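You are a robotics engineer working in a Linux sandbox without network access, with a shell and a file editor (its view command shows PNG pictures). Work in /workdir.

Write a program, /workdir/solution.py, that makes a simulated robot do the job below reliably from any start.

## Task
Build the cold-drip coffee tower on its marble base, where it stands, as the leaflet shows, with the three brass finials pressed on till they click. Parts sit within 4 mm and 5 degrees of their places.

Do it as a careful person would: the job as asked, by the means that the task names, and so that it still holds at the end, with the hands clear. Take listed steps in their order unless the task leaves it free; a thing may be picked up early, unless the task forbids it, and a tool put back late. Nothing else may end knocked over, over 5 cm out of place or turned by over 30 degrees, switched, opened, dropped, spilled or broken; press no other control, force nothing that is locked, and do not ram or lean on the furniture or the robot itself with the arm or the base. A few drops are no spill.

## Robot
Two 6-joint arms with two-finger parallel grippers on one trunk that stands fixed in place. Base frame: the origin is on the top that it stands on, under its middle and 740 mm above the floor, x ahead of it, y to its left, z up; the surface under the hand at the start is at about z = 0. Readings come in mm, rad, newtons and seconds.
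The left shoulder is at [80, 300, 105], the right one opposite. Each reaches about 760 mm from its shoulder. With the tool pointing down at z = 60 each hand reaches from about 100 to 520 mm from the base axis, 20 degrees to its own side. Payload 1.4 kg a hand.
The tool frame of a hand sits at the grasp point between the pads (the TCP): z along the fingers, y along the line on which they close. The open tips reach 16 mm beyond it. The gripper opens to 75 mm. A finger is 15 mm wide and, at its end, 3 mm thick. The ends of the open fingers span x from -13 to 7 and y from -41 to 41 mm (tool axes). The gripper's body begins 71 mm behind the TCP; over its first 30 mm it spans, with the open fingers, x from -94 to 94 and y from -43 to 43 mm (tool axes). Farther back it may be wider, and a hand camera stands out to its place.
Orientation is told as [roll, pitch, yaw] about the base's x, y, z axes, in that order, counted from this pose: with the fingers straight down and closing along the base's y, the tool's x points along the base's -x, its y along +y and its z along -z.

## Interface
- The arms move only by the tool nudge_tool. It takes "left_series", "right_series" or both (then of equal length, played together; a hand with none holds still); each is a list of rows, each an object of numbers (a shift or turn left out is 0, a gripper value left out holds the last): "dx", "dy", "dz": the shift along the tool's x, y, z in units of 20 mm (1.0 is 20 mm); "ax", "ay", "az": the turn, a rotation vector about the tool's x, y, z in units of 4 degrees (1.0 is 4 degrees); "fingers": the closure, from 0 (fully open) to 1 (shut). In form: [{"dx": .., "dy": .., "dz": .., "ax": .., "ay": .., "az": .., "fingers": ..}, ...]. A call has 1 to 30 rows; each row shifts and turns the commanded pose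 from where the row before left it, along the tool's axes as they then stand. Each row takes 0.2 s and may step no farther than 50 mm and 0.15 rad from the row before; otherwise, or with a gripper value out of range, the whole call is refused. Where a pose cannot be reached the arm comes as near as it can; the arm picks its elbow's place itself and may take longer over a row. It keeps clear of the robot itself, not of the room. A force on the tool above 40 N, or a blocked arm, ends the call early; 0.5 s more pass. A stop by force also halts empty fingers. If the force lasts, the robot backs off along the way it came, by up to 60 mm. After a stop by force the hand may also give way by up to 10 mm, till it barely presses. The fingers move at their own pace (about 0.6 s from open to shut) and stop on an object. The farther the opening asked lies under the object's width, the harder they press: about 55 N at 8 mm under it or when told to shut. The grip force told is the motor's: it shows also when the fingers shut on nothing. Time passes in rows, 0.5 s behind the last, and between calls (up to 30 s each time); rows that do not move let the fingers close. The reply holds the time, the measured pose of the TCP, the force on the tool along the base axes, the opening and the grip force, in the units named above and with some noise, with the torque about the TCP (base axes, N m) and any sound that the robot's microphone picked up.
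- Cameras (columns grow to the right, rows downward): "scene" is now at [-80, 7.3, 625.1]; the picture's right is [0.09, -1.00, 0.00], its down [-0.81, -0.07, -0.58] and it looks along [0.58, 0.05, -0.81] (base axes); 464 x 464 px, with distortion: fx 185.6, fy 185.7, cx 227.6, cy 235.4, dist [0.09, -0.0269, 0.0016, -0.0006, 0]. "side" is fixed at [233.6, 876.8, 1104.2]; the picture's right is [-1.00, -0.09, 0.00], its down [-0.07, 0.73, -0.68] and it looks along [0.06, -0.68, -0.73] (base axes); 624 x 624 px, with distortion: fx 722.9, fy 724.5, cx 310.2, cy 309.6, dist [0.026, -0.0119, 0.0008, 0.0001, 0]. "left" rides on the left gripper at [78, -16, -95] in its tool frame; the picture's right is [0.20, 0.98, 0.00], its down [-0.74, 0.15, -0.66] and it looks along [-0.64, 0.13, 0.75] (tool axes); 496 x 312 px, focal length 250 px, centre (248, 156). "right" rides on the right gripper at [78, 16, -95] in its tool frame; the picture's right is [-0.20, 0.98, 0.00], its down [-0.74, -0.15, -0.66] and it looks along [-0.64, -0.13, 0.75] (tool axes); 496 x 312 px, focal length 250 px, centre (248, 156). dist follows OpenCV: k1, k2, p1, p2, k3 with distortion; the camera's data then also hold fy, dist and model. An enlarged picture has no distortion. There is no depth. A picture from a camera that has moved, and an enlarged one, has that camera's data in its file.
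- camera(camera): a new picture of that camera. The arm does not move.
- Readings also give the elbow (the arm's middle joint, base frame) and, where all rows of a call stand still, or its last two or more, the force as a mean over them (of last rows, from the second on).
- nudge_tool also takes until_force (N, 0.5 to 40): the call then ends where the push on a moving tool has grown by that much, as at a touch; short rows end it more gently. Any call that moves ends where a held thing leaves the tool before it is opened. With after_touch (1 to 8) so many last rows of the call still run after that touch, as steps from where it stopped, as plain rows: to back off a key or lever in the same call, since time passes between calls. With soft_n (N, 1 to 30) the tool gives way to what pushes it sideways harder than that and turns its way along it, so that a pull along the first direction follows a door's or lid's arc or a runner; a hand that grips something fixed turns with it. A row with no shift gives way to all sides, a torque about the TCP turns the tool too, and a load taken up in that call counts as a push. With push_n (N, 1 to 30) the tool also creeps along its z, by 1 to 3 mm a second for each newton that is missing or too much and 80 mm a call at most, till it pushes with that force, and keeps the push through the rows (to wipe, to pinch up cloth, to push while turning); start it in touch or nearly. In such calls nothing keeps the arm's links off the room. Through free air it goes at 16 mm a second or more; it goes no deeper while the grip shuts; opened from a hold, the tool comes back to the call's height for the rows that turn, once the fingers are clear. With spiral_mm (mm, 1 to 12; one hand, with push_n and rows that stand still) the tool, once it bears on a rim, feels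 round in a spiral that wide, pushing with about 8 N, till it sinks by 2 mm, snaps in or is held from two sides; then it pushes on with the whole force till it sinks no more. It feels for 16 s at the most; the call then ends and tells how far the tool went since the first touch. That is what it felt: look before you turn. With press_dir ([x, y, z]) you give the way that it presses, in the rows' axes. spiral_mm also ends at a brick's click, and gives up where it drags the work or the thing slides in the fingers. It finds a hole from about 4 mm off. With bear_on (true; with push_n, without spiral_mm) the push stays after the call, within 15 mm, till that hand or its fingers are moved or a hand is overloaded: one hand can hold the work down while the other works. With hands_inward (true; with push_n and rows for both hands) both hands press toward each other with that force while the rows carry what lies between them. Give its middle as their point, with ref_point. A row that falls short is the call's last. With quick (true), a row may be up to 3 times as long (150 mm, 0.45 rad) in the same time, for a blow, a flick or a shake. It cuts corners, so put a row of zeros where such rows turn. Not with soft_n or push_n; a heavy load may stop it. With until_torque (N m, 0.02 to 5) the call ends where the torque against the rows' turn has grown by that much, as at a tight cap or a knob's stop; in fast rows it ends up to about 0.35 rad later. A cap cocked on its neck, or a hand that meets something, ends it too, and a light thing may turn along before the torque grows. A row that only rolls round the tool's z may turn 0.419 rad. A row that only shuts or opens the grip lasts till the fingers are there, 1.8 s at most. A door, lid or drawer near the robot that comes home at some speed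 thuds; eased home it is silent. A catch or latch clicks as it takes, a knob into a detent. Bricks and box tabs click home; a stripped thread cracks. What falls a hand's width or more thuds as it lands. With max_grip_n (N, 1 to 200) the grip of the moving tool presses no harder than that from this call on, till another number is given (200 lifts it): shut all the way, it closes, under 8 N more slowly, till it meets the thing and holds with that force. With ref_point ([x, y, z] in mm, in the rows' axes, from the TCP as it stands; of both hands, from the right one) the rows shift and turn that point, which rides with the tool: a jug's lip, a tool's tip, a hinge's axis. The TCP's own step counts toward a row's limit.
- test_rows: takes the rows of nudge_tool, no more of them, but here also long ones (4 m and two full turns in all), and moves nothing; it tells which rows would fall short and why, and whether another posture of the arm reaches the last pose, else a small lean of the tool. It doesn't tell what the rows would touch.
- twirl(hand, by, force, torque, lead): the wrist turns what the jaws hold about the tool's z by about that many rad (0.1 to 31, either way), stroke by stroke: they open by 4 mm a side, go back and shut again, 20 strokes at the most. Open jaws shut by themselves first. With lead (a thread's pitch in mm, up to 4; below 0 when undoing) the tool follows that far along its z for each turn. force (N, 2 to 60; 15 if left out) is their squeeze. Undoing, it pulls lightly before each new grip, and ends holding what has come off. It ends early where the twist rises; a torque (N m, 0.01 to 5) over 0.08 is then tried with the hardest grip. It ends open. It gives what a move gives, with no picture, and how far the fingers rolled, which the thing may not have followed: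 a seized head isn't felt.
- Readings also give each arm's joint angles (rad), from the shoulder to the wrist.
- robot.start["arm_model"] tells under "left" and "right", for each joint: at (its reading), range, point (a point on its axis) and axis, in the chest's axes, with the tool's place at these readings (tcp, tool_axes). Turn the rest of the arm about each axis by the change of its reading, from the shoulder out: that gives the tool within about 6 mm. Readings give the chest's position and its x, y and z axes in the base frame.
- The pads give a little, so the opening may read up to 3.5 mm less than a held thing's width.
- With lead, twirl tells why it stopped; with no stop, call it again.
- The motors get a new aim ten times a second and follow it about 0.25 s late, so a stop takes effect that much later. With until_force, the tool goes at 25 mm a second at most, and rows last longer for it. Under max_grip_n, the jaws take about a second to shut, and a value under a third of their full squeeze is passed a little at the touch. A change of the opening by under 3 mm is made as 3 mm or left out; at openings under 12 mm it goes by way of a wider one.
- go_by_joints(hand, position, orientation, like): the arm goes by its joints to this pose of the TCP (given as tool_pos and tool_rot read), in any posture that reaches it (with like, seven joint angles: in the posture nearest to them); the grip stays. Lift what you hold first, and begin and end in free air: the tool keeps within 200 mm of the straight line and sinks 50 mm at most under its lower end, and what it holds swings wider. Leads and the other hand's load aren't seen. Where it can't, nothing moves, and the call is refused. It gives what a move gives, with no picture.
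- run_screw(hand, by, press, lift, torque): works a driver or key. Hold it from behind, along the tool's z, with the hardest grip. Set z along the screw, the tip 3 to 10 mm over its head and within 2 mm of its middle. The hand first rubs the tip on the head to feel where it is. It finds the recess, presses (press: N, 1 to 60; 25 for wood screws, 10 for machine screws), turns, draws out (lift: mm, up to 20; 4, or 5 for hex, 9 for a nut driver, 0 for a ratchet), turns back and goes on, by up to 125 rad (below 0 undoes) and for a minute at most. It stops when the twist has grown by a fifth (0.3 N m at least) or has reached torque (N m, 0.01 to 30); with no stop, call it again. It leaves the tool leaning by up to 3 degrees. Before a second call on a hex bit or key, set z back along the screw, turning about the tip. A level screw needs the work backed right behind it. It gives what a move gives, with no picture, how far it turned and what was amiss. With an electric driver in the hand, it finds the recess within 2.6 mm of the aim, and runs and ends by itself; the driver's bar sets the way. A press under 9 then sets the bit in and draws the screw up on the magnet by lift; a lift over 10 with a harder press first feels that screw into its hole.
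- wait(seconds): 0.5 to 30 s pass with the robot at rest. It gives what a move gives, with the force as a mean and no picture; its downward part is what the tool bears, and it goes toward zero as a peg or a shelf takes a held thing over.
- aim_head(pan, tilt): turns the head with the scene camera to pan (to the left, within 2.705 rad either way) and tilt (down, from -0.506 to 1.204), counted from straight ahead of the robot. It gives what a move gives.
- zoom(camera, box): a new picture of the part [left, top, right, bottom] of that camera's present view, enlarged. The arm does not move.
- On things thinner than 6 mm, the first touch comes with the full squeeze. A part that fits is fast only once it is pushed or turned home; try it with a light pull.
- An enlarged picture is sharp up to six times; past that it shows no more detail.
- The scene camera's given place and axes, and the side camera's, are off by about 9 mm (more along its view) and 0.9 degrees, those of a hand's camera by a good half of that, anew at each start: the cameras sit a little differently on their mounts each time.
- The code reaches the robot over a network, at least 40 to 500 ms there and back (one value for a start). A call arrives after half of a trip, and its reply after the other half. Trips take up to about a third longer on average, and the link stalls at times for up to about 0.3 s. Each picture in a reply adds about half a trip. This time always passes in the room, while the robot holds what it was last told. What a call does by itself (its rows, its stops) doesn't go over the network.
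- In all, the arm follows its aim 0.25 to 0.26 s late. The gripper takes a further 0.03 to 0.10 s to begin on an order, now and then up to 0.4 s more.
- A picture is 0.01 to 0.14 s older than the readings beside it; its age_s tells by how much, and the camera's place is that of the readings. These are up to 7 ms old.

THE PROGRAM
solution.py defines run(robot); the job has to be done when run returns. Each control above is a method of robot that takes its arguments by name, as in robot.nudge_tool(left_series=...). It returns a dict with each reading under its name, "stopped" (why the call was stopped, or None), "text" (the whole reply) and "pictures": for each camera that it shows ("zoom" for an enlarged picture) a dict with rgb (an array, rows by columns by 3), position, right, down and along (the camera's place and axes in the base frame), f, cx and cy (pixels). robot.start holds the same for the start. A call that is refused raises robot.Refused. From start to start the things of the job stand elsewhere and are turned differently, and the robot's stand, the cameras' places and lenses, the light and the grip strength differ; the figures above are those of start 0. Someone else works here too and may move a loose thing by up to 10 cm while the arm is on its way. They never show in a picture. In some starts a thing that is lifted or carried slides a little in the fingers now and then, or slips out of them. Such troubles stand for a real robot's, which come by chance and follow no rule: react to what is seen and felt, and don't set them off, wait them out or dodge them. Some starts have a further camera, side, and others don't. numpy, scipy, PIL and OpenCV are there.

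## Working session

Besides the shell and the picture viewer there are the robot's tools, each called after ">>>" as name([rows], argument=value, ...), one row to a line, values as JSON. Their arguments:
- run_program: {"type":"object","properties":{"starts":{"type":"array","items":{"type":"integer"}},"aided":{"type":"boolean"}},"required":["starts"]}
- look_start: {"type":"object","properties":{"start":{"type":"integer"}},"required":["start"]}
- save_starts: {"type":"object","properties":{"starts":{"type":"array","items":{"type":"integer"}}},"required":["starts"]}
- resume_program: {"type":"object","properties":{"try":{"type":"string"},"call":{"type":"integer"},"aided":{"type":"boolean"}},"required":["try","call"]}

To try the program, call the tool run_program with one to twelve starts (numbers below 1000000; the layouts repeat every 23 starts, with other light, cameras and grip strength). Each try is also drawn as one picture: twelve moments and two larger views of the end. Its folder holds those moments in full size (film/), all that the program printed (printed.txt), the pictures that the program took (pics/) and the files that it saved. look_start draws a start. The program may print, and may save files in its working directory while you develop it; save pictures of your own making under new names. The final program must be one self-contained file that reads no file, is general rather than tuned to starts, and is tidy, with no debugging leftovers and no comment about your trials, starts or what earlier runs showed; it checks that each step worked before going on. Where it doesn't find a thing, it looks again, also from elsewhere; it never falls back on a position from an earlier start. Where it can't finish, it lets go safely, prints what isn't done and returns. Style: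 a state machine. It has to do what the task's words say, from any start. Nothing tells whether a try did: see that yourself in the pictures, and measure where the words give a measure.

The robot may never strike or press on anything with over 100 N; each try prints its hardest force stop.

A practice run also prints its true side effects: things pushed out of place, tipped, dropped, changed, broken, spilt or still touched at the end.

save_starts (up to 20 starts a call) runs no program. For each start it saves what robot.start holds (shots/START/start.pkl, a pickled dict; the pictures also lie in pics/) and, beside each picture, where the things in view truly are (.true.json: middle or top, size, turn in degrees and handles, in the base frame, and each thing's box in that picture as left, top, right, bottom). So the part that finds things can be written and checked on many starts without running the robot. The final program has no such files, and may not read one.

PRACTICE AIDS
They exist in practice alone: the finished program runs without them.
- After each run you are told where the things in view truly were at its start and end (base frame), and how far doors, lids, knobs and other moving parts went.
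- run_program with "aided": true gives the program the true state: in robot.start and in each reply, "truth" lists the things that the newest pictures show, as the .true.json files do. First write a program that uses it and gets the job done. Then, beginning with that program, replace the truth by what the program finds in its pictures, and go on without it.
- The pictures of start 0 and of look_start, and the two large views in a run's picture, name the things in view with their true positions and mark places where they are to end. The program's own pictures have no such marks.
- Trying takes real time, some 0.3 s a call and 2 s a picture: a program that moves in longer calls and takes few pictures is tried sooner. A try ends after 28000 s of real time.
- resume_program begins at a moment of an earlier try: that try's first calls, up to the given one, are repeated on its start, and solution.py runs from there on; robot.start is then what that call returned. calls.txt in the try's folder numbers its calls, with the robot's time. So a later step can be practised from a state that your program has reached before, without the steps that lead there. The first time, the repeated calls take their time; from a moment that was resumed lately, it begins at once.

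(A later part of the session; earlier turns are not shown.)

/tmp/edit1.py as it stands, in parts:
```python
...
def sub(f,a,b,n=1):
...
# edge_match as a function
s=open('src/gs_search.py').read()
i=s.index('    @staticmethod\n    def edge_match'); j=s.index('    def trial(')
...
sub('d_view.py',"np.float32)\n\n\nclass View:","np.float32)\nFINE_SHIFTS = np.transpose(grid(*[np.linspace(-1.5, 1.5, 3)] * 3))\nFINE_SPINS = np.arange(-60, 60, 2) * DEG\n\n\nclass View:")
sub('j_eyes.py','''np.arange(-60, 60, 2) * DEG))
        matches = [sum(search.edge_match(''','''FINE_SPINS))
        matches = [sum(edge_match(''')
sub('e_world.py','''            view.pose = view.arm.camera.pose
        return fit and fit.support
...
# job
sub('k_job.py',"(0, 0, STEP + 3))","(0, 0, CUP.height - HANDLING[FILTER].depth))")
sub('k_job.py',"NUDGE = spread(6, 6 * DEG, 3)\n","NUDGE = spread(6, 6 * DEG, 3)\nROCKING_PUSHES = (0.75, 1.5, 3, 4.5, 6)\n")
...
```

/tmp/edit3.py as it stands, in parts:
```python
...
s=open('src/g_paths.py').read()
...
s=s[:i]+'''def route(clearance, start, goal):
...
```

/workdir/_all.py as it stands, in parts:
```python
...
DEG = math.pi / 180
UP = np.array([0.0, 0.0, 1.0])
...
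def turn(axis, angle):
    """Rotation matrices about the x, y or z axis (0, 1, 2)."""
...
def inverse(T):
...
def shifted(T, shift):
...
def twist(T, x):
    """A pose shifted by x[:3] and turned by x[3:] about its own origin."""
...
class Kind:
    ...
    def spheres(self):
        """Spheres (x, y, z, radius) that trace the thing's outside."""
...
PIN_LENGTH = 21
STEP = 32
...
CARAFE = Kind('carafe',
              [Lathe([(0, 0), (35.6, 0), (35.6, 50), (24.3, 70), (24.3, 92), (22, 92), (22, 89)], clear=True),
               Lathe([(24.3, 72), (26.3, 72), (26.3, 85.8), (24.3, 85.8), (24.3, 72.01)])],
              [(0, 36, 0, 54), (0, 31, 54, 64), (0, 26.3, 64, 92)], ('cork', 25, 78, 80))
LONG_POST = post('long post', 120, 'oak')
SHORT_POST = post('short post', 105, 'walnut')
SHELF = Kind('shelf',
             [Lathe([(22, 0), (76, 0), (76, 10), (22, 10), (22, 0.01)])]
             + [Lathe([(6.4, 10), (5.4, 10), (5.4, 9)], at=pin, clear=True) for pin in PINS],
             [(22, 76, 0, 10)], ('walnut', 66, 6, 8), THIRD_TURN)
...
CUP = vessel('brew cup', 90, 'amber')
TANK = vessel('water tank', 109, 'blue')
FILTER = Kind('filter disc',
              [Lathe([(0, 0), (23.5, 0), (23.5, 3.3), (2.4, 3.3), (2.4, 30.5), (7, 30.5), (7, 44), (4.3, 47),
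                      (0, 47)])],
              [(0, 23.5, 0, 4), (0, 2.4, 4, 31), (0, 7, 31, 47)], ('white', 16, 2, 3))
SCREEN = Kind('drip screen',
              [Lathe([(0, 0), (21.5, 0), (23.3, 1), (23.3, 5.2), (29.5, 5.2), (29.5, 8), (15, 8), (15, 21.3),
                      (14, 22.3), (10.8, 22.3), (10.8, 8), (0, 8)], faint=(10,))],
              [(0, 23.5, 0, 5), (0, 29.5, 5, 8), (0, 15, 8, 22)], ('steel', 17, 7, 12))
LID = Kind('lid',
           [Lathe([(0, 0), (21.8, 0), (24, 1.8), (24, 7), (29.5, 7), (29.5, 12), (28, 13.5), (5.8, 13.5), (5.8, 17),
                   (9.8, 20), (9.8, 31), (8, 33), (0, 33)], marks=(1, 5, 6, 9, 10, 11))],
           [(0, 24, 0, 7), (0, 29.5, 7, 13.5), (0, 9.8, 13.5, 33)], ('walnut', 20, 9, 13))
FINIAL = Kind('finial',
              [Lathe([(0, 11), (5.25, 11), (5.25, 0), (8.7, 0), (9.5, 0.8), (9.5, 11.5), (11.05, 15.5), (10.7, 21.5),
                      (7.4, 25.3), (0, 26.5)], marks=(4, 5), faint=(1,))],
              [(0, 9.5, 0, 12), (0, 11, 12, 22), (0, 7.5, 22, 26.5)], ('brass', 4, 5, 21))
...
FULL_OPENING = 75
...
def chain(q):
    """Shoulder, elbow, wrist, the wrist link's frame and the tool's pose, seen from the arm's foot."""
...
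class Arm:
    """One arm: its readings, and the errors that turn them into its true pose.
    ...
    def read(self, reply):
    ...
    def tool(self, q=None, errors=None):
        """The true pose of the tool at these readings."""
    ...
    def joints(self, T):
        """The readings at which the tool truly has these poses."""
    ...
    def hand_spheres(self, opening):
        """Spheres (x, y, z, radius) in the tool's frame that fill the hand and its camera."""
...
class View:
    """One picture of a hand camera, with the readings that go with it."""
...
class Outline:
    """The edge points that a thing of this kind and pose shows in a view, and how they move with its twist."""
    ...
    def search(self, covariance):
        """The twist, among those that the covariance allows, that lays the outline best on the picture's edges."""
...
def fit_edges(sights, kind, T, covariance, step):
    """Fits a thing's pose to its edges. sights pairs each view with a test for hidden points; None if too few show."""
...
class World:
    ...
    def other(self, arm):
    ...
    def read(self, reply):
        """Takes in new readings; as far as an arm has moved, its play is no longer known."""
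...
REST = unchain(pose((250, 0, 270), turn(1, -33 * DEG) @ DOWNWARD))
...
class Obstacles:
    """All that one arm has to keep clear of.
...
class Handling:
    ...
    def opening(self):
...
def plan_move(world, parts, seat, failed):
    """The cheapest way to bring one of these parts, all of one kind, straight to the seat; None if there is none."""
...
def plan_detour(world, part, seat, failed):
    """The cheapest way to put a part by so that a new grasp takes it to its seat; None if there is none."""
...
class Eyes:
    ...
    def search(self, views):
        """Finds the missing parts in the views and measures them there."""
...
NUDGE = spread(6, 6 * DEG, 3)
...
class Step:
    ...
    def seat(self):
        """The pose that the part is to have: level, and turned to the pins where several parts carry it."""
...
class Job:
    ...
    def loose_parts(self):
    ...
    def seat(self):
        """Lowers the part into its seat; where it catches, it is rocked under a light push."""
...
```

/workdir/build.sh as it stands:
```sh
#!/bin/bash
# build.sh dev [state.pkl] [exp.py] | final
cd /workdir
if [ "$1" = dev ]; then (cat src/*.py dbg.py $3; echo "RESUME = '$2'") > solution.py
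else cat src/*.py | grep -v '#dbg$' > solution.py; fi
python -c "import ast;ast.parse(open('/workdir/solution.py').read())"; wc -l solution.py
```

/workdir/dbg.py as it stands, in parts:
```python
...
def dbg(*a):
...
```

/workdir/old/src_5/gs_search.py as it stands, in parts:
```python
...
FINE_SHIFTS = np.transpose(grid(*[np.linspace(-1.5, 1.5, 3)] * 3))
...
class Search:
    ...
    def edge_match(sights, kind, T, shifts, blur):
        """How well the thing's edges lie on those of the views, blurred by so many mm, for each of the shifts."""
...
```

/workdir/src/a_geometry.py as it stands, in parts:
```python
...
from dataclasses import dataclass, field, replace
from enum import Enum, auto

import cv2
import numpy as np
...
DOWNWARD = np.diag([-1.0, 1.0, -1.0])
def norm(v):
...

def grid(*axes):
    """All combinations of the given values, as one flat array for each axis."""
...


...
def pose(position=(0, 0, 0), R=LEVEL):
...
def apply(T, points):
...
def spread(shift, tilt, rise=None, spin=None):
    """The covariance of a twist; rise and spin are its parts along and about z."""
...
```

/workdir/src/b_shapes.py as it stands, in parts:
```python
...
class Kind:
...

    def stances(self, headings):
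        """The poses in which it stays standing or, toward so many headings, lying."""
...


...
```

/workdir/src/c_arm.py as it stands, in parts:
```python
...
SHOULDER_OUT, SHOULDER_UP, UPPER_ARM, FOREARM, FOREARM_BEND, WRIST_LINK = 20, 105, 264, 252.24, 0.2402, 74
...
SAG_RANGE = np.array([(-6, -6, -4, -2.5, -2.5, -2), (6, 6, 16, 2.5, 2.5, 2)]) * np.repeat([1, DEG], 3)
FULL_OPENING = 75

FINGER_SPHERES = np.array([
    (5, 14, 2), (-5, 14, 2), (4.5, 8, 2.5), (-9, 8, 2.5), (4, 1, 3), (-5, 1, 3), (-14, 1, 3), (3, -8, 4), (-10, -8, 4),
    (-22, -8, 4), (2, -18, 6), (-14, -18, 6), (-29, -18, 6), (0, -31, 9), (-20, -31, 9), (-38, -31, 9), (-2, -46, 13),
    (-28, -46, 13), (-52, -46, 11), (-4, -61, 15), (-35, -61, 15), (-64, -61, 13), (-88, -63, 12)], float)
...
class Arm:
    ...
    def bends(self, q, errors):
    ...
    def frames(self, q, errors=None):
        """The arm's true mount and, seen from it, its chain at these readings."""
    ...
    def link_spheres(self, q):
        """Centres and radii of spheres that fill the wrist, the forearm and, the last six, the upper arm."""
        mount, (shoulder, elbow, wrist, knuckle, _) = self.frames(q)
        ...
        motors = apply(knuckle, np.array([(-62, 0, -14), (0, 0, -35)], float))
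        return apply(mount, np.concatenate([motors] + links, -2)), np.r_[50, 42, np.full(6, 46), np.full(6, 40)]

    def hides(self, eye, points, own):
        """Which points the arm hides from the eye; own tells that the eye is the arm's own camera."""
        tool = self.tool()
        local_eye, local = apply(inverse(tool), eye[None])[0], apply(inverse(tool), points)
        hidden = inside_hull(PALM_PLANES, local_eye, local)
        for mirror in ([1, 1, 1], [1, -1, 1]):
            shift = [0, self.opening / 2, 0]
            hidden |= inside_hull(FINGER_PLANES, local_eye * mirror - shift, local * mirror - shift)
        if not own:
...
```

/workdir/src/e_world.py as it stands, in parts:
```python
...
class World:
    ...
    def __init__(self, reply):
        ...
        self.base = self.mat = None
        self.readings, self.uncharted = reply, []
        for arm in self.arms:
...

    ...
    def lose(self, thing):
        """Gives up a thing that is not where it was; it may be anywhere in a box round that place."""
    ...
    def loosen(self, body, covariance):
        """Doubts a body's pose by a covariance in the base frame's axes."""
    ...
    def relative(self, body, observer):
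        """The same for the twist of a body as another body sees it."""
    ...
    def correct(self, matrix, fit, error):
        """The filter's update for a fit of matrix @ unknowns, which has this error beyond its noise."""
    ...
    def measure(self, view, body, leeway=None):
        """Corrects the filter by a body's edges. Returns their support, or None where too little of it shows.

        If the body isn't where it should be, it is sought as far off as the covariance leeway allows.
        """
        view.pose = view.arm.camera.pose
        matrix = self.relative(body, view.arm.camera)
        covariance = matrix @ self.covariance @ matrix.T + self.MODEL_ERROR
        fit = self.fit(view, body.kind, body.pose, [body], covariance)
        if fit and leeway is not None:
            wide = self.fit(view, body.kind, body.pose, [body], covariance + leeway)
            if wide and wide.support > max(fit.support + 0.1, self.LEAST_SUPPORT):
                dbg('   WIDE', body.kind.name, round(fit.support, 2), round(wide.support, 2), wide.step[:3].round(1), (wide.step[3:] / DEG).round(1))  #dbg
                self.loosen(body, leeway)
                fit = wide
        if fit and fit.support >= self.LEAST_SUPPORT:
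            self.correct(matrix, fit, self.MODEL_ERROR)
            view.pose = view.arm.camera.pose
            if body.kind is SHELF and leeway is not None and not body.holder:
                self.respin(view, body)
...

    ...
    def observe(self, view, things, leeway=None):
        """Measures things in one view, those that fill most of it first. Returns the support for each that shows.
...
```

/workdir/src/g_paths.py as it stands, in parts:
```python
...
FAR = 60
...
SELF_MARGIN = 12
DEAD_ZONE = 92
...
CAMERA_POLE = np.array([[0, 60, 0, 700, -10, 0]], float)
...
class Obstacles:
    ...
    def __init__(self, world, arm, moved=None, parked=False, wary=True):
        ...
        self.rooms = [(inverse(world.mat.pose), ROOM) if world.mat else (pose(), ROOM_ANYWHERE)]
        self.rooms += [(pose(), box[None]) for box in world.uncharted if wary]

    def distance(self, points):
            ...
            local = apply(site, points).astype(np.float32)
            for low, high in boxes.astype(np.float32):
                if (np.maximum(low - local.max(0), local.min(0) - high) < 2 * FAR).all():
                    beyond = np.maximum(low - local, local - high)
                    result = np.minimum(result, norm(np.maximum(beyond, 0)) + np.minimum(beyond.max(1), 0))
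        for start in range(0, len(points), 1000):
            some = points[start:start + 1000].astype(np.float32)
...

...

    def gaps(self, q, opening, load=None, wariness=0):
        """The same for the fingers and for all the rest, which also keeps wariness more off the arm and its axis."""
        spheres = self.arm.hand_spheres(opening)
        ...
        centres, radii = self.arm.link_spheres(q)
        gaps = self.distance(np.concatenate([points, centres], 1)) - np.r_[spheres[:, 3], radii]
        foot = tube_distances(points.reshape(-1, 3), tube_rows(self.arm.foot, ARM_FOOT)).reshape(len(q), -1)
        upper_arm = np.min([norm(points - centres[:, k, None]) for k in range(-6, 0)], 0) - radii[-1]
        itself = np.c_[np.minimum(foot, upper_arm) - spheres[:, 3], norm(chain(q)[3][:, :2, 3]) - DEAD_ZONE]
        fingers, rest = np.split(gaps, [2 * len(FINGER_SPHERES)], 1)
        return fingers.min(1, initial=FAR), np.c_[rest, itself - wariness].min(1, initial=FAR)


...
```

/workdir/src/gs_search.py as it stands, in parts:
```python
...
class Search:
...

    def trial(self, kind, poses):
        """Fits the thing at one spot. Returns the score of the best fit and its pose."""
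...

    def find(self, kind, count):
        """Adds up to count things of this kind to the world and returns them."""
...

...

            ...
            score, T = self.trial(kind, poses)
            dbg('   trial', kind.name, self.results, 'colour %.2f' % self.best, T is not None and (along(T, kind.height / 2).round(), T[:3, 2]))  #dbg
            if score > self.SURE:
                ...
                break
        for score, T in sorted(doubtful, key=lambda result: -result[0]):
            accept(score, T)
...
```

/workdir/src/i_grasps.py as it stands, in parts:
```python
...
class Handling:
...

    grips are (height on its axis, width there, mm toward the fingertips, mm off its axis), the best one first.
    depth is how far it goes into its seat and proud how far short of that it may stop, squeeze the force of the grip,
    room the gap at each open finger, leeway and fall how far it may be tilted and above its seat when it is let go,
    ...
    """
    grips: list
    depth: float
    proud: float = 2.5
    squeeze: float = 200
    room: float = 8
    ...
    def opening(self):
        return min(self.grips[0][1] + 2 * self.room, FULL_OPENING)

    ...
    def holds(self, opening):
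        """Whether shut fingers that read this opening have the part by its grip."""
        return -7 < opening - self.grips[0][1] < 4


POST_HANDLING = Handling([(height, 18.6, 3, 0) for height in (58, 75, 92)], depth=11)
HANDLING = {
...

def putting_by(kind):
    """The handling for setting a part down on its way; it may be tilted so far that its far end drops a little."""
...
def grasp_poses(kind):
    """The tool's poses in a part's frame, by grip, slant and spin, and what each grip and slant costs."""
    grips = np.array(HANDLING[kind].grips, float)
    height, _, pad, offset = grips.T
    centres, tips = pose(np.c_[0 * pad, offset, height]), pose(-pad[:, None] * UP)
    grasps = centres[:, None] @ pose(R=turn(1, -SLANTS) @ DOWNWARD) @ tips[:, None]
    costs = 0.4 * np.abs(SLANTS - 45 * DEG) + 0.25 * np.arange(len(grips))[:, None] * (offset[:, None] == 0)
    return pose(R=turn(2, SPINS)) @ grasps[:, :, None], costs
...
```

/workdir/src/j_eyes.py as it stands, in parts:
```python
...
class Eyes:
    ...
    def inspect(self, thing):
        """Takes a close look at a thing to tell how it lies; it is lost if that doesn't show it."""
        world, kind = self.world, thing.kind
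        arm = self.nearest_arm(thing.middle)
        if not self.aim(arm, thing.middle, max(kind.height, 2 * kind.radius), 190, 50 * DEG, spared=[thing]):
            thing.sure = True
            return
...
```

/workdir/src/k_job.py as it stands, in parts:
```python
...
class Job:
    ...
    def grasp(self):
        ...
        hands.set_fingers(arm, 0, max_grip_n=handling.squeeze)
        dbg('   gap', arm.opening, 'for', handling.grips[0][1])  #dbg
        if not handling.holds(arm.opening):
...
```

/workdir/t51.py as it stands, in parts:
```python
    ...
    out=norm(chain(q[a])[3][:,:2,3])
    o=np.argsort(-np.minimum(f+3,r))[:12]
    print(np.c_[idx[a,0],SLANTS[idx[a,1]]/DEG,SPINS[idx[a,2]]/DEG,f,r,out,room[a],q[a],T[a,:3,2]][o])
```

```bash
cd /workdir
cat /tmp/edit1.py | head -12; grep -n "ARM_FOOT\|SELF_MARGIN" src/*.py | cut -c1-170
```

```text
import re
def sub(f,a,b,n=1):
    s=open('src/'+f).read(); assert s.count(a)>=1,(f,a); assert n==0 or s.count(a)==n,(f,a,s.count(a)); open('src/'+f,'w').write(s.replace(a,b))
# shapes
sub('b_shapes.py',"CUP = vessel(","SHELF_HOLES = Kind('small holes', SHELF.shape[1:])\nCUP = vessel(")
# arm: sag as a twist
sub('c_arm.py','''    def bends(self, q, errors):''','''    def displaced(self, q, x):
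        """The joint angles, within their ranges, that twist the tool by x from its pose at q."""
        T = twist(self.nominal(np.clip(q, JOINT_LOW, JOINT_HIGH)), x)
        return np.clip(unchain(inverse(self.foot) @ T), JOINT_LOW + 0.004, JOINT_HIGH - 0.004)

    def learn_sag(self, q, share):
src/g_paths.py:5:SELF_MARGIN = 12
src/g_paths.py:20:ARM_FOOT = np.array([[0, 52, 0, 120, 0, 0]], float)
src/g_paths.py:60:        rows += [tube_rows(pose(), CAMERA_POLE), tube_rows(other.foot, ARM_FOOT),
src/g_paths.py:94:        foot = tube_distances(points.reshape(-1, 3), tube_rows(self.arm.foot, ARM_FOOT)).reshape(len(q), -1)
src/i_grasps.py:98:        fingers, rest = obstacles.gaps(q[able], opening, wariness=SELF_MARGIN)
src/i_grasps.py:205:    gaps = Obstacles(world, arm, wary=False).gaps(q, opening, wariness=SELF_MARGIN)
```

```bash
cd /workdir && cat > t56.py <<'E'
exec(open('t23.py').read().split("if __name__")[0])
for run in sorted(glob.glob('runs/021_*'))[:8]:
    f=sorted(glob.glob(run+'/state_*.pkl'),key=lambda f:int(f.split('_')[-1][:-4]))[-1]
    job,st=sload(f); a,b=job.world.arms
    ma,mb=[twist(x.foot,x.errors[:6]) for x in (a,b)]
    print(run[5:],a.errors[:3].round(),b.errors[:3].round(),'other foot from right',(inverse(mb)@ma)[:3,3].round(),'from left',(inverse(ma)@mb)[:3,3].round(), 'tip off',(a.tool(REST)-ma@chain(REST)[-1])[:3,3].round())
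E
python t56.py
```

```text
021_start47 [-10.   4.   3.] [ 9. -4.  1.] other foot from right [-20. 609.   3.] from left [  19. -609.   -2.] tip off [16. -5.  4.]
021_start49 [3. 0. 1.] [-0. -0.  1.] other foot from right [  3. 600.  -0.] from left [  -3. -600.    2.] tip off [-7.  7. -7.]
021_start50 [-7. -1.  2.] [2. 0. 1.] other foot from right [ -8. 599.   0.] from left [   9. -599.   -3.] tip off [9. 7. 5.]
021_start51 [ 9.  2. -1.] [-12.  -1.   3.] other foot from right [ 22. 603.  -5.] from left [ -20. -603.    4.] tip off [-9.  0. -7.]
021_start52 [6. 2. 0.] [-5. -1.  1.] other foot from right [ 11. 603.  -0.] from left [ -10. -603.    1.] tip off [-8. -4. -4.]
021_start53 [ 0.  2. -0.] [-1. -0. -2.] other foot from right [  3. 602.   1.] from left [  -2. -602.   -1.] tip off [-11.   0.  -7.]
021_start54 [-4.  3.  1.] [ 4. -3.  2.] other foot from right [-10. 606.   1.] from left [   7. -606.    1.] tip off [-1.  3. -1.]
021_start55 [ 1.  2. -1.] [ 2. -1. -1.] other foot from right [ -1. 603.  -0.] from left [   2. -603.    1.] tip off [-9.  1. -8.]
```

```bash
cd /workdir && cat > /tmp/e9.py <<'E'
exec(open('/tmp/edit1.py').read().split('# shapes')[0])
sub('a_geometry.py','''def grid(*axes):''','''def box_distances(points, box):
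    """How far points lie outside a box that is given by its least and greatest x, y and z."""
    beyond = np.maximum(box[0] - points, points - box[1])
    return norm(np.maximum(beyond, 0)) + np.minimum(beyond.max(-1), 0)


def grid(*axes):''')
sub('c_arm.py','''FULL_OPENING = 75
''','''FULL_OPENING = 75
ARM_FOOT = np.array([(-37, -101, -50), (37, 101, 64)], float)
UPPER_ARM_RADIUS = 38
''')
sub('c_arm.py','''        return apply(mount, np.concatenate([motors] + links, -2)), np.r_[50, 42, np.full(6, 46), np.full(6, 40)]
''','''        return apply(mount, np.concatenate([motors] + links, -2)), np.r_[50, 42, np.full(6, 46), np.full(6, 40)]

    def own_gaps(self, q, spheres):
        """How far spheres on the hand keep off the foot and the upper arm, truly and as the robot reckons it."""
        shoulder, elbow, _, _, tool = chain(np.stack([q, q + self.bends(q, self.errors)]))
        points, shoulder, run = apply(tool, spheres[:, :3]), shoulder[..., None, :], (elbow - shoulder)[..., None, :]
        nearest = shoulder + run * np.clip(np.sum((points - shoulder) * run, -1, keepdims=True) / UPPER_ARM ** 2, 0, 1)
        gaps = np.minimum(norm(points - nearest) - UPPER_ARM_RADIUS, box_distances(points, ARM_FOOT))
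        return gaps.min(0) - spheres[:, 3]
''')
sub('c_arm.py','the wrist, the forearm and, the last six, the upper arm','the wrist, the forearm and the upper arm')
sub('g_paths.py','ARM_FOOT = np.array([[0, 52, 0, 120, 0, 0]], float)\n','')
sub('g_paths.py','''        rows += [tube_rows(pose(), CAMERA_POLE), tube_rows(other.foot, ARM_FOOT),
                 np.c_[centres, np.zeros((len(radii), 6)), radii]]
''','''        rows += [tube_rows(pose(), CAMERA_POLE), np.c_[centres, np.zeros((len(radii), 6)), radii]]
''')
sub('g_paths.py','''        self.rooms += [(pose(), box[None]) for box in world.uncharted if wary]
''','''        self.rooms += [(inverse(other.frames(q)[0]), ARM_FOOT[None])]
        self.rooms += [(pose(), box[None]) for box in world.uncharted if wary]
''')
sub('g_paths.py','''            for low, high in boxes.astype(np.float32):
                if (np.maximum(low - local.max(0), local.min(0) - high) < 2 * FAR).all():
                    beyond = np.maximum(low - local, local - high)
                    result = np.minimum(result, norm(np.maximum(beyond, 0)) + np.minimum(beyond.max(1), 0))
''','''            for box in boxes.astype(np.float32):
                if (np.maximum(box[0] - local.max(0), local.min(0) - box[1]) < 2 * FAR).all():
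                    result = np.minimum(result, box_distances(local, box))
''')
sub('g_paths.py','''    def gaps(self, q, opening, load=None, wariness=0):
        """The same for the fingers and for all the rest, which also keeps wariness more off the arm and its axis."""''','''    def gaps(self, q, opening, load=None, wariness=0):
        """The same for the fingers and for all the rest; the wrist keeps wariness more off the arm's axis."""''')
sub('g_paths.py','''        gaps = self.distance(np.concatenate([points, centres], 1)) - np.r_[spheres[:, 3], radii]
        foot = tube_distances(points.reshape(-1, 3), tube_rows(self.arm.foot, ARM_FOOT)).reshape(len(q), -1)
        upper_arm = np.min([norm(points - centres[:, k, None]) for k in range(-6, 0)], 0) - radii[-1]
        itself = np.c_[np.minimum(foot, upper_arm) - spheres[:, 3], norm(chain(q)[3][:, :2, 3]) - DEAD_ZONE]
        fingers, rest = np.split(gaps, [2 * len(FINGER_SPHERES)], 1)
        return fingers.min(1, initial=FAR), np.c_[rest, itself - wariness].min(1, initial=FAR)
''','''        gaps = self.distance(np.concatenate([points, centres], 1)) - np.r_[spheres[:, 3], radii]
        gaps[:, :len(spheres)] = np.minimum(gaps[:, :len(spheres)], self.arm.own_gaps(q, spheres) - SELF_MARGIN)
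        fingers, rest = np.split(gaps, [2 * len(FINGER_SPHERES)], 1)
        off_axis = norm(chain(q)[3][:, :2, 3]) - DEAD_ZONE - wariness
        return fingers.min(1, initial=FAR), np.c_[rest, off_axis].min(1, initial=FAR)
''')
sub('g_paths.py','SELF_MARGIN = 12\n','SELF_MARGIN = 4\n')
sub('i_grasps.py','wariness=SELF_MARGIN','wariness=12',2)
E
python /tmp/e9.py && sed -i 's/o=np.argsort(-np.minimum(f+3,r))\[:12\]/o=np.argsort(-np.minimum(f+3,r))[:7]/' t51.py && python t51.py
```

```text
[125.77 285.93  13.15] [-0.42  0.9   0.12]
left 365
[[   1.    -90.    210.     -1.15   14.46  176.77    0.22   -0.16   -0.07    2.48    1.2     0.21    0.96   -0.5    -0.12   -0.86]
 [   1.    -85.    210.     -1.2    10.1   170.16    0.21   -0.08   -0.12    2.5     1.2     0.24    1.02   -0.46   -0.2    -0.86]
 [   1.    -95.    210.     -1.48   18.92  183.55    0.22   -0.23   -0.01    2.46    1.2     0.17    0.9    -0.54   -0.05   -0.84]
 [   1.   -100.    210.     -1.8    22.72  190.33    0.21   -0.3     0.05    2.44    1.2     0.14    0.85   -0.57    0.03   -0.82]
 [   1.   -100.    195.     -1.22    0.96  165.45    0.27   -0.48   -0.17    2.53    1.14    0.04    0.63   -0.36    0.14   -0.92]
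 [   1.   -105.    210.     -2.08    9.39  196.96    0.21   -0.36    0.11    2.42    1.21    0.11    0.81   -0.59    0.11   -0.8 ]
 [   0.   -100.    195.     -1.53    0.04  164.07    0.29   -0.48   -0.17    2.54    1.12    0.04    0.63   -0.36    0.14   -0.92]]
right 56
[[  1.   135.    15.     0.79   4.25 532.52   0.21   1.29   0.94   1.05   0.39  -0.73  -0.44  -0.5    0.63  -0.59]
 [  0.   135.    15.    -1.42   2.17 534.16   0.21   1.3    0.95   1.04   0.39  -0.73  -0.44  -0.5    0.63  -0.59]
 [  1.   135.    30.    -3.18   5.56 560.16   0.01   1.24   1.18   0.62   0.71  -0.94  -0.38  -0.65   0.55  -0.52]
 [  1.   130.    15.    -4.86  13.48 543.98   0.11   1.3    1.03   0.82   0.62  -0.69  -0.49  -0.49   0.57  -0.66]
 [  0.   135.    30.    -5.01   3.73 561.25   0.01   1.25   1.19   0.61   0.7   -0.93  -0.37  -0.65   0.55  -0.52]
 [  0.   130.    15.    -6.81  10.29 545.46   0.11   1.31   1.04   0.82   0.62  -0.69  -0.49  -0.49   0.57  -0.66]
 [  1.   135.     0.    -9.64   1.02 505.57   0.33   1.35   0.79   1.32   0.15  -0.52  -0.52  -0.34   0.71  -0.62]]
```

```bash
cd /workdir && cat > t57.py <<'E'
exec(open('t38.py').read().split("if __name__=='__main__':\n  for run")[0])
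import re
for f in glob.glob('runs/0*/rows_*.pkl'):
    (side,cmd),qs,text=pickle.load(open(f,'rb'))
    if 'meet the robot' in text and text.count('left hand out')+text.count('right hand out'):
        a=Arm(side); a.errors*=0; op=float(re.search(side+r'_finger_gap: ([\d.]+)',text).group(1)); g=a.own_gaps(np.array([qs[side=='right'],cmd[-1]]),a.hand_spheres(op)); print(f[5:],g.min(1),g.argmin(1))
job=last('021_start55','finial 3'); w=job.world; part=[t for t in job.loose_parts() if t.kind is FINIAL][0]
step=next(s for s in job.steps if not s.part); T0=part.local.copy()
for dx in (15,8,0,-5,-10):
    part.local=shifted(T0,[dx,0,0]); t0=time.process_time()
    p=plan_move(w,[part],step.seat(),[]) or plan_detour(w,part,step.seat(),[])
    if not p: print(dx,None); continue
    T=part.pose@p.grasp; q=p.arm.joints(T); g=p.arm.own_gaps(q[None],p.arm.hand_spheres(35))[0]
    print(dx,p.arm.side,round(p.cost,1),T[:3,2],T[:3,1],'own',g.min().round(1),g.argmin(),Obstacles(w,p.arm,{part:part.pose},parked=True,wary=False).gaps(q[None],35),None if p.rest is None else p.rest[:3,2:].T,'cpu',round(time.process_time()-t0))
E
python t57.py | sed 's/array//g; s/, dtype=float32//g'
```

```text
021_start90/rows_675.pkl [-4.16 -7.44] [41 41]
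021_start90/rows_676.pkl [ -4.31 -13.08] [41 45]
021_start90/rows_623.pkl [ -0.25 -15.71] [45 45]
021_start55/rows_831.pkl [ 0.48 -5.83] [41 44]
020_start67/rows_744.pkl [ -0.62 -15.82] [45 45]
020_start67/rows_693.pkl [ -4.36 -17.36] [45 45]
020_start67/rows_745.pkl [ -1.37 -12.62] [45 45]
15 left 4.8 [-0.32  0.07 -0.94] [ 0.86  0.44 -0.26] own 10.5 42 (([2.89]), ([13.17])) [[  0.     1.     0.  ]
 [166.53 -16.12  11.21]] cpu 22
8 right 5.4 [-0.49  0.57 -0.66] [-0.86 -0.44  0.26] own 225.0 68 (([1.06]), ([16.14])) [[  0.     1.     0.  ]
 [166.53 -16.12  11.21]] cpu 22
0 right 7.2 [-0.5   0.63 -0.59] [-0.86 -0.44  0.26] own 236.5 68 (([0.79]), ([4.25])) [[  0.     1.     0.  ]
 [166.53 -16.12  11.21]] cpu 20
-5 None
-10 None
```

```bash
cd /workdir && cat > /tmp/e10.py <<'E'
exec(open('/tmp/edit1.py').read().split('# shapes')[0])
sub('i_grasps.py','''    grips are (height on its axis, width there, mm toward the fingertips, mm off its axis), the best one first.
''','''    grips are (height on its axis, mm toward the fingertips, mm off its axis, tilt of the line on which the fingers
    close), the best one first, and width is how wide the part is there.
''')
sub('i_grasps.py','''    grips: list
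    depth: float
''','''    grips: list
    width: float
    depth: float
''')
sub('i_grasps.py','min(self.grips[0][1] + 2 * self.room, FULL_OPENING)','min(self.width + 2 * self.room, FULL_OPENING)')
sub('i_grasps.py','-7 < opening - self.grips[0][1] < 4','-7 < opening - self.width < 4.5')
s=open('src/i_grasps.py').read(); a=s.index('POST_HANDLING = '); b=s.index('def putting_by')
s=s[:a]+'''POST_HANDLING = Handling([(height, 3, 0, 0) for height in (58, 75, 92)], 18.6, depth=11)
HANDLING = {
    CARAFE: Handling([(80, 5, 0, 0)], 52.6, depth=3, squeeze=30, room=10),
    LONG_POST: POST_HANDLING,
    SHORT_POST: POST_HANDLING,
    SHELF: Handling([(8, 8, 47, 0), (8, 8, -47, 0)], 57, depth=PIN_LENGTH, room=7.5, period=120 * DEG),
    CUP: Handling([(70, 0, 0, 0)], 56, depth=STEP, squeeze=30, room=9),
    FILTER: Handling([(42, 9, 0, 0)], 14, depth=52.5, room=5, fall=4),
    SCREEN: Handling([(21, 9, 0, 0)], 30, depth=5),
    FINIAL: Handling([(17, 8, 0, 0), (17, 11.5, 0, 0), (13.25, 10, 0, 90 * DEG)], 22, depth=11, proud=4.5, room=6.5,
                     press=26),
    TANK: Handling([(68, 0, 0, 0), (88, 0, 0, 0)], 56, depth=STEP, squeeze=30, room=9),
    LID: Handling([(26.5, 8, 0, 0)], 19.6, depth=7, proud=4, leeway=16 * DEG),
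}


'''+s[b:]
open('src/i_grasps.py','w').write(s)
sub('i_grasps.py','''    grips = np.array(HANDLING[kind].grips, float)
    height, _, pad, offset = grips.T
    centres, tips = pose(np.c_[0 * pad, offset, height]), pose(-pad[:, None] * UP)
''','''    height, pad, offset, tilt = np.array(HANDLING[kind].grips, float).T
    centres, tips = pose(np.c_[0 * pad, offset, height], turn(0, tilt)), pose(-pad[:, None] * UP)
''')
sub('i_grasps.py','0.25 * np.arange(len(grips))[:, None] * (offset[:, None] == 0)','(0.25 * np.arange(len(pad)) * (offset == 0) + tilt)[:, None]')
sub('k_job.py',"handling.grips[0][1]","handling.width")
E
python /tmp/e10.py; sed -i 's/(15,8,0,-5,-10)/(15,8,0,-5,-10,-15)/' t57.py;  python t57.py | tail -n +8| sed 's/array//g; s/, dtype=float32//g'
```

```text
15 left 4.8 [-0.32  0.07 -0.94] [ 0.86  0.44 -0.26] own 10.5 42 (([2.89]), ([13.17])) [[  0.     1.     0.  ]
 [166.53 -16.12  11.21]] cpu 41
8 right 5.4 [-0.49  0.57 -0.66] [-0.86 -0.44  0.26] own 225.0 68 (([1.06]), ([16.14])) [[  0.     1.     0.  ]
 [166.53 -16.12  11.21]] cpu 34
0 left 6.6 [-0.5  -0.12 -0.86] [-0.42  0.9   0.12] own 10.7 74 (([2.74]), ([6.72])) [[  0.71   0.71   0.  ]
 [157.16 -12.24  11.21]] cpu 32
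-5 left 7.2 [-0.5  -0.12 -0.86] [-0.42  0.9   0.12] own 6.3 0 (([2.28]), ([3.99])) [[  0.71   0.71   0.  ]
 [157.16 -12.24  11.21]] cpu 28
-10 None
-15 None
```

```bash
cd /workdir && cat > /tmp/e11.py <<'E'
exec(open('/tmp/edit1.py').read().split('# shapes')[0])
sub('b_shapes.py','''    def stances(self, headings):''','''    def reversals(self, T):
        """If it lies at this pose, the pose that looks much the same: end for end, its widest stretch in place."""
        _, _, bottom, top, _, _ = self.tubes[np.argmax(self.tubes[:, 1])]
        return [T @ pose((bottom + top) * UP, DOWNWARD)] if abs(T[2, 2]) < 0.3 else []

    def stances(self, headings):''')
s=open('src/gs_search.py').read(); a=s.index('    def trial('); b=s.index('    def find(')
s=s[:a]+'''    def refine(self, sights, kind, T):
        """Fits the thing near one pose. Returns the score of the fit and its pose."""
        covariance, first = spread(3, 7 * DEG), Outline(sights[0][0], kind, T, sights[0][1])
        start = first.search(covariance / 4) if len(sights) == 1 and len(first) else np.zeros(6)
        fit = fit_edges(sights, kind, T, covariance, start)
        if not fit or not self.free(kind, T := twist(T, fit.step)):
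            return 0, T
        return np.mean([edge_match([sight], kind, T, FINE_SHIFTS, 0.3).max() for sight in sights]), T

    def trial(self, kind, poses):
        """Fits the thing at one spot. Returns the score of the best fit and its pose."""
        sights = self.sights(kind, poses[0], 4)
        if len(sights) < min(2, len(self.views)):
            return 0, poses[0]
        matches = np.array([edge_match(sights, kind, T, COARSE_SHIFTS, 2.2) for T in poses])
        results = [self.refine(sights, kind, shifted(poses[i], COARSE_SHIFTS[np.argmax(matches[i])]))
                   for i in np.argsort(-matches.max(1))[:5]]
        results += [self.refine(sights, kind, T) for T in kind.reversals(max(results, key=itemgetter(0))[1])]
        self.results = [round(r[0]) for r in results]  #dbg
        return max(results, key=itemgetter(0))

'''+s[b:]
s=s.replace("sorted(doubtful, key=lambda result: -result[0])","sorted(doubtful, key=itemgetter(0), reverse=True)")
s=s.replace("self.results, 'colour","getattr(self, 'results', None), 'colour")
open('src/gs_search.py','w').write(s)
sub('a_geometry.py','from enum import Enum, auto\n','from enum import Enum, auto\nfrom operator import itemgetter\n')
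sub('e_world.py','''        view.pose = view.arm.camera.pose
        matrix = self.relative(body, view.arm.camera)
        covariance = matrix @ self.covariance @ matrix.T + self.MODEL_ERROR
        fit = self.fit(view, body.kind, body.pose, [body], covariance)
        if fit and leeway is not None:
            wide = self.fit(view, body.kind, body.pose, [body], covariance + leeway)
            if wide and wide.support > max(fit.support + 0.1, self.LEAST_SUPPORT):
                dbg('   WIDE', body.kind.name, round(fit.support, 2), round(wide.support, 2), wide.step[:3].round(1), (wide.step[3:] / DEG).round(1))  #dbg
                self.loosen(body, leeway)
                fit = wide
        if fit and fit.support >= self.LEAST_SUPPORT:
            self.correct(matrix, fit, self.MODEL_ERROR)
''','''        view.pose = view.arm.camera.pose
        matrix = self.relative(body, view.arm.camera)
        covariance = matrix @ self.covariance @ matrix.T + self.MODEL_ERROR
        fit = self.fit(view, body.kind, body.pose, [body], covariance)
        if fit and leeway is not None:
            for T in [body.pose] + ([] if body.holder else body.kind.reversals(body.pose)):
                wide = self.fit(view, body.kind, T, [body], covariance + leeway)
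                if wide and wide.support > max(fit.support + 0.1, self.LEAST_SUPPORT):
                    dbg('   WIDE', body.kind.name, round(fit.support, 2), round(wide.support, 2), wide.step[:3].round(1), (wide.step[3:] / DEG).round(1), 'REVERSED' * int(T[:3, 2] @ body.pose[:3, 2] < 0))  #dbg
                    body.local, fit = body.local @ inverse(body.pose) @ T, wide
                    self.loosen(body, leeway)
        if fit and fit.support >= self.LEAST_SUPPORT:
            self.correct(self.relative(body, view.arm.camera), fit, self.MODEL_ERROR)
''')
sub('e_world.py','''        If the body isn't where it should be, it is sought as far off as the covariance leeway allows.
''','''        If the body isn't as it should be, it is sought as far off as the covariance leeway allows, also end for end.
''')
sub('j_eyes.py','''        """Takes a close look at a thing to tell how it lies; it is lost if that doesn't show it."""
        world, kind = self.world, thing.kind
        arm = self.nearest_arm(thing.middle)
        if not self.aim(arm, thing.middle, max(kind.height, 2 * kind.radius), 190, 50 * DEG, spared=[thing]):
''','''        """Takes a close look at a thing, across its axis, to tell how it lies; it is lost if that doesn't show it."""
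        world, kind = self.world, thing.kind
        arm, size = self.nearest_arm(thing.middle), max(kind.height, 2 * kind.radius)
        end_on = [thing.middle + way * thing.pose[:3, 2] + UP for way in (1, -1) if kind.reversals(thing.pose)]
        if not self.aim(arm, thing.middle, size, max(190, 130 + size), 50 * DEG, end_on, [thing]):
''')
E
python /tmp/e11.py; cat > t58.py <<'E'
exec(open('t42.py').read().split("if __name__=='__main__':\n  for s,c")[0])
exec(open('t33.py').read().split("HOLES=")[0].split("\n",1)[1]); VERBOSE[0]=True
job,st=sload('runs/021_start52/state_111.pkl'); w=job.world
tank=[t for t in w.things if t.kind is TANK][0]; print(tank.middle)
v=sviews(w,'runs/021_start52/set_115.pkl'); w.lose(tank)
for t in Search(w,v).find(TANK,1): print(w.measure(v[0],t),t.middle,t.pose[:3,2])
# second line of defence
job,st=sload('runs/021_start52/state_753.pkl'); w=job.world; tank=[t for t in w.things if t.kind is TANK][0]
d=pickle.load(open('runs/021_start52/v214.pkl','rb')); w.read(d['readings']); arm=w.arms[1]
v=View(arm,w.arms[0],d['readings'],dict(d['pic'],rgb=cv2.imdecode(d['png'],1))); w.loosen(tank,spread(2,1*DEG,0.5))
print({t.kind.name:s for t,s in w.observe(v,job.loose_parts(),{tank:NUDGE}).items()},tank.middle,tank.pose[:3,2])
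E
python t58.py
```

```text
[ 474.87 -272.16   34.91]
   trial water tank [12, 27, 9, 15, 7, 33] colour 0.31 (array([ 474., -271.,   35.]), array([-0.28, -0.96,  0.01]))
0.8121252638732273 [ 474.08 -271.17   34.58] [-0.28 -0.96  0.01]
   WIDE water tank 0.53 0.64 [-13.7   5.7  -0.6] [-0.4  0.1 -7.1] 
   WIDE water tank 0.64 0.78 [ 3.  -0.7 -0.8] [-0.3  0.  -7.5] REVERSED
{'water tank': np.float64(0.7836205118119489), 'lid': np.float64(0.7274371912845468)} [ 470.69 -269.62   34.47] [-0.41 -0.91  0.01]
```

```bash
cd /workdir && sed -n 838,844p runs/021_start55/log.txt | cut -c1-120; ./build.sh dev /workdir/runs/021_start55/state_901.pkl
```

```text
[CHECK] t=1729 cpu=410 call=898
   v241 l lock 0.84 shelf:0.88 finial:0.83 short:0.73
   v242 r lock 0.85 finial:0.86 shelf:0.87 short:0.89
   offset [ 0.8 -2.1  1.5] [-0.6  0.6  0. ] F [ 0.02 -0.25 -0.12] doubt 0.43
[CHOOSE] t=1730 cpu=411 call=901
SETBACK finial 3 no grasp serves
[RECOVER] t=1730 cpu=423 call=901
2391 solution.py
```

>>> resume_program(try="runs/021_start55", call=901)

```text
start 55: the program ran to its end; ended at 2072 s after 182 calls; force stops 0; side effects: none; picture: runs/024_start55/film.png
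truly, at the start (base frame, mm): long post middle [253.0, 230.0, 79.0], turned -91.0 degrees; short post middle [258.0, -42.0, 71.0], turned -90.0 degrees; long post middle [324.0, 234.0, 79.0], turned -89.0 degrees; short post middle [312.0, -42.0, 71.0], turned -90.0 degrees; long post middle [366.0, 242.0, 79.0], turned -90.0 degrees; short post middle [366.0, -42.0, 71.0], turned -90.0 degrees; round shelf middle [310.0, 372.0, 25.0], turned -90.0 degrees; round shelf middle [310.0, -172.0, 25.0], turned -90.0 degrees; carafe middle [458.0, 260.0, 54.0], turned -90.0 degrees; brew cup middle [458.0, 355.0, 59.0], turned -90.0 degrees; water tank middle [458.0, -60.0, 68.0], turned -90.0 degrees; filter disc middle [459.0, 479.0, 30.0], turned -96.0 degrees; drip screen middle [571.0, -182.0, 11.0], turned -23.0 degrees; tank lid middle [461.0, -229.0, 25.0], turned -9.0 degrees; brass finial middle [139.0, 282.0, 11.0], turned -65.0 degrees; brass finial middle [192.0, 231.0, 11.0], turned 38.0 degrees
truly, at the end (base frame, mm): long post middle [442.0, 100.0, 99.0], turned -121.0 degrees; short post middle [442.0, 101.0, 221.0], turned -75.0 degrees; long post middle [349.0, 47.0, 99.0], turned -104.0 degrees; short post middle [349.0, 154.0, 221.0], turned -74.0 degrees; long post middle [349.0, 154.0, 99.0], turned -104.0 degrees; short post middle [350.0, 47.0, 221.0], turned -75.0 degrees; round shelf middle [381.0, 100.0, 268.0], turned -89.0 degrees; round shelf middle [380.0, 100.0, 153.0], turned -90.0 degrees; carafe middle [380.0, 101.0, 74.0], turned -120.0 degrees; brew cup middle [381.0, 100.0, 171.0], turned -134.0 degrees; water tank middle [381.0, 101.0, 295.0], turned -57.0 degrees; filter disc middle [382.0, 100.0, 186.0], turned -151.0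 degrees; tank lid middle [380.0, 101.0, 359.0], turned 21.0 degrees; brass finial middle [350.0, 47.0, 286.0], turned 163.0 degrees; brass finial middle [350.0, 154.0, 286.0], turned -117.0 degrees; brass finial middle [442.0, 101.0, 286.0], turned -89.0 degrees
finial 3: the left hand was stopped
The tower is built.
```

```bash
cd /workdir && head -62 runs/024_start55/log.txt | cut -c1-250
```

```text
[CHOOSE] t=1730 cpu=2 call=901
[FIND] t=1730 cpu=2 call=901
   v001 l lock 0.69 
   set_909 1
   trial finial [34, 34, 34, 34, 20, 9] colour 0.48 (array([126., 286.,  14.]), array([-0.41,  0.91,  0.11]))
   v002 l lock None 
[CHOOSE] t=1751 cpu=5 call=909
finial 3 left cost 5.6 slant -90 from [126. 286.  14.] [-0.41  0.91  0.11] rest [[  0.     1.     0.  ]
 [166.53 -16.12  11.21]]
[REACH] t=1751 cpu=35 call=909
   v003 l lock 0.77 finial:0.82
[GRASP] t=1785 cpu=36 call=913
   steer [-0.7 -0.7 -1.5] [-0.5 -0.6  0.5]
   steer [-14.9   1.8 -20.7] [-0.5 -0.6  0.5]
   v004 l lock 0.81 finial:0.80
   steer [ -8.9   2.  -13.7] [-0.2 -0.4  0.2]
   steer [-3.8  0.6 -4.7] [-0.1  0.3  0.2]
   steer [-3.6  0.4 -4.3] [ 0.1  0.7 -0.1]
   gap 20.7 for 22
   steer [ 0.  0. 25.] [0. 0. 0.]
   !! None {'left hand out of reach, approached as far as the arm can': "row 4 (row 4: the arm would meet the robot's body; short by 5.0 mm and 0.0 rad)"} ["left hand out of reach, approached as far as the arm can: row 4 (row 4: the arm would meet th
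SETBACK finial 3 the left hand was stopped
[RECOVER] t=1795 cpu=36 call=921
   !! None {'left hand out of reach, approached as far as the arm can': "row 1 (row 1: the arm would meet the robot's body; short by 3.0 mm and 0.0 rad)"} ["left hand out of reach, approached as far as the arm can: row 1 (row 1: the arm would meet th
   v005 l lock None finial:0.76
[CARRY] t=1799 cpu=36 call=925
   v006 l lock 0.85 mat:0.86 finial:0.82
[SEAT] t=1813 cpu=40 call=929
   steer [ 3.9 -0.1 -6.5] [-0.7 -0.5  1.5]
   steer [ 3.6 -1.8  3. ] [-0.4 -0.3 -0. ]
   v007 l lock 0.86 mat:0.86 finial:0.82
   v008 r lock 0.82 mat:0.87
   offset [-3.2  1.7  4. ] [ 0.6  0.5 -0. ] F [-0.19  0.35 -0.85] doubt 0.77
   steer [ 3.  -1.6 -1.2] [-0.6 -0.5  0. ]
   steer [ 0.7  1.4 -0.8] [ 0.1 -0.  -0. ]
   steer [1.2 0.1 0.1] [-0.2 -0.  -0. ]
   steer [1.1 0.1 0.1] [-0.2 -0.  -0. ]
   aim -2.3 reads [ 0.  -0.8  0.8] [-0.2  0.   0. ] F [-0.8 -1.2  2.8]
   aim -6.2 reads [ 0.1 -0.7  0.8] [-0.6 -0.1  0.1] F [-0.4 -0.4  3.8]
   v009 l lock 0.86 mat:0.87 finial:0.82
   v010 r lock 0.82 mat:0.87
   offset [ 0.4 -1.1 -0. ] [-0.5 -0.3  0.2] F [-0.05 -1.27  4.44] doubt 1.01
[RELEASE] t=1826 cpu=42 call=943
[CHECK] t=1831 cpu=42 call=946
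   v011 l lock 0.79 mat:0.83 finial:0.81
   v012 r lock 0.83 mat:0.87
   offset [ 0.4 -2.6 -1.8] [ 0.2 -0.   0.1] F [ 0.24 -0.28 -0.23] doubt 0.85
[CHOOSE] t=1832 cpu=43 call=949
finial 3 right cost 2.3 slant 90 from [167.  -5.  10.] [-0.  1.  0.] rest False
[REACH] t=1832 cpu=44 call=949
   v013 r lock 0.74 finial:0.81
[GRASP] t=1849 cpu=46 call=954
   steer [-3.2  0.   2.9] [3.  0.2 1.6]
   steer [-0.6 -0.9  0.4] [ 0.2 -0.   0.1]
   steer [ -0.6   0.4 -23.6] [ 0.2 -0.   0.1]
   v014 r lock 0.77 finial:0.81
   steer [  0.1   0.6 -15.4] [ 0.3  0.1 -0.1]
   steer [-0.3 -0.4 -0.4] [ 0.  -0.1 -0.1]
   gap 20.9 for 22
   steer [ 0.  0. 25.] [0. 0. 0.]
   steer [0.4 1.4 2.2] [ 0.6 -0.2 -0. ]
   v015 r lock 0.75 finial:0.83
```

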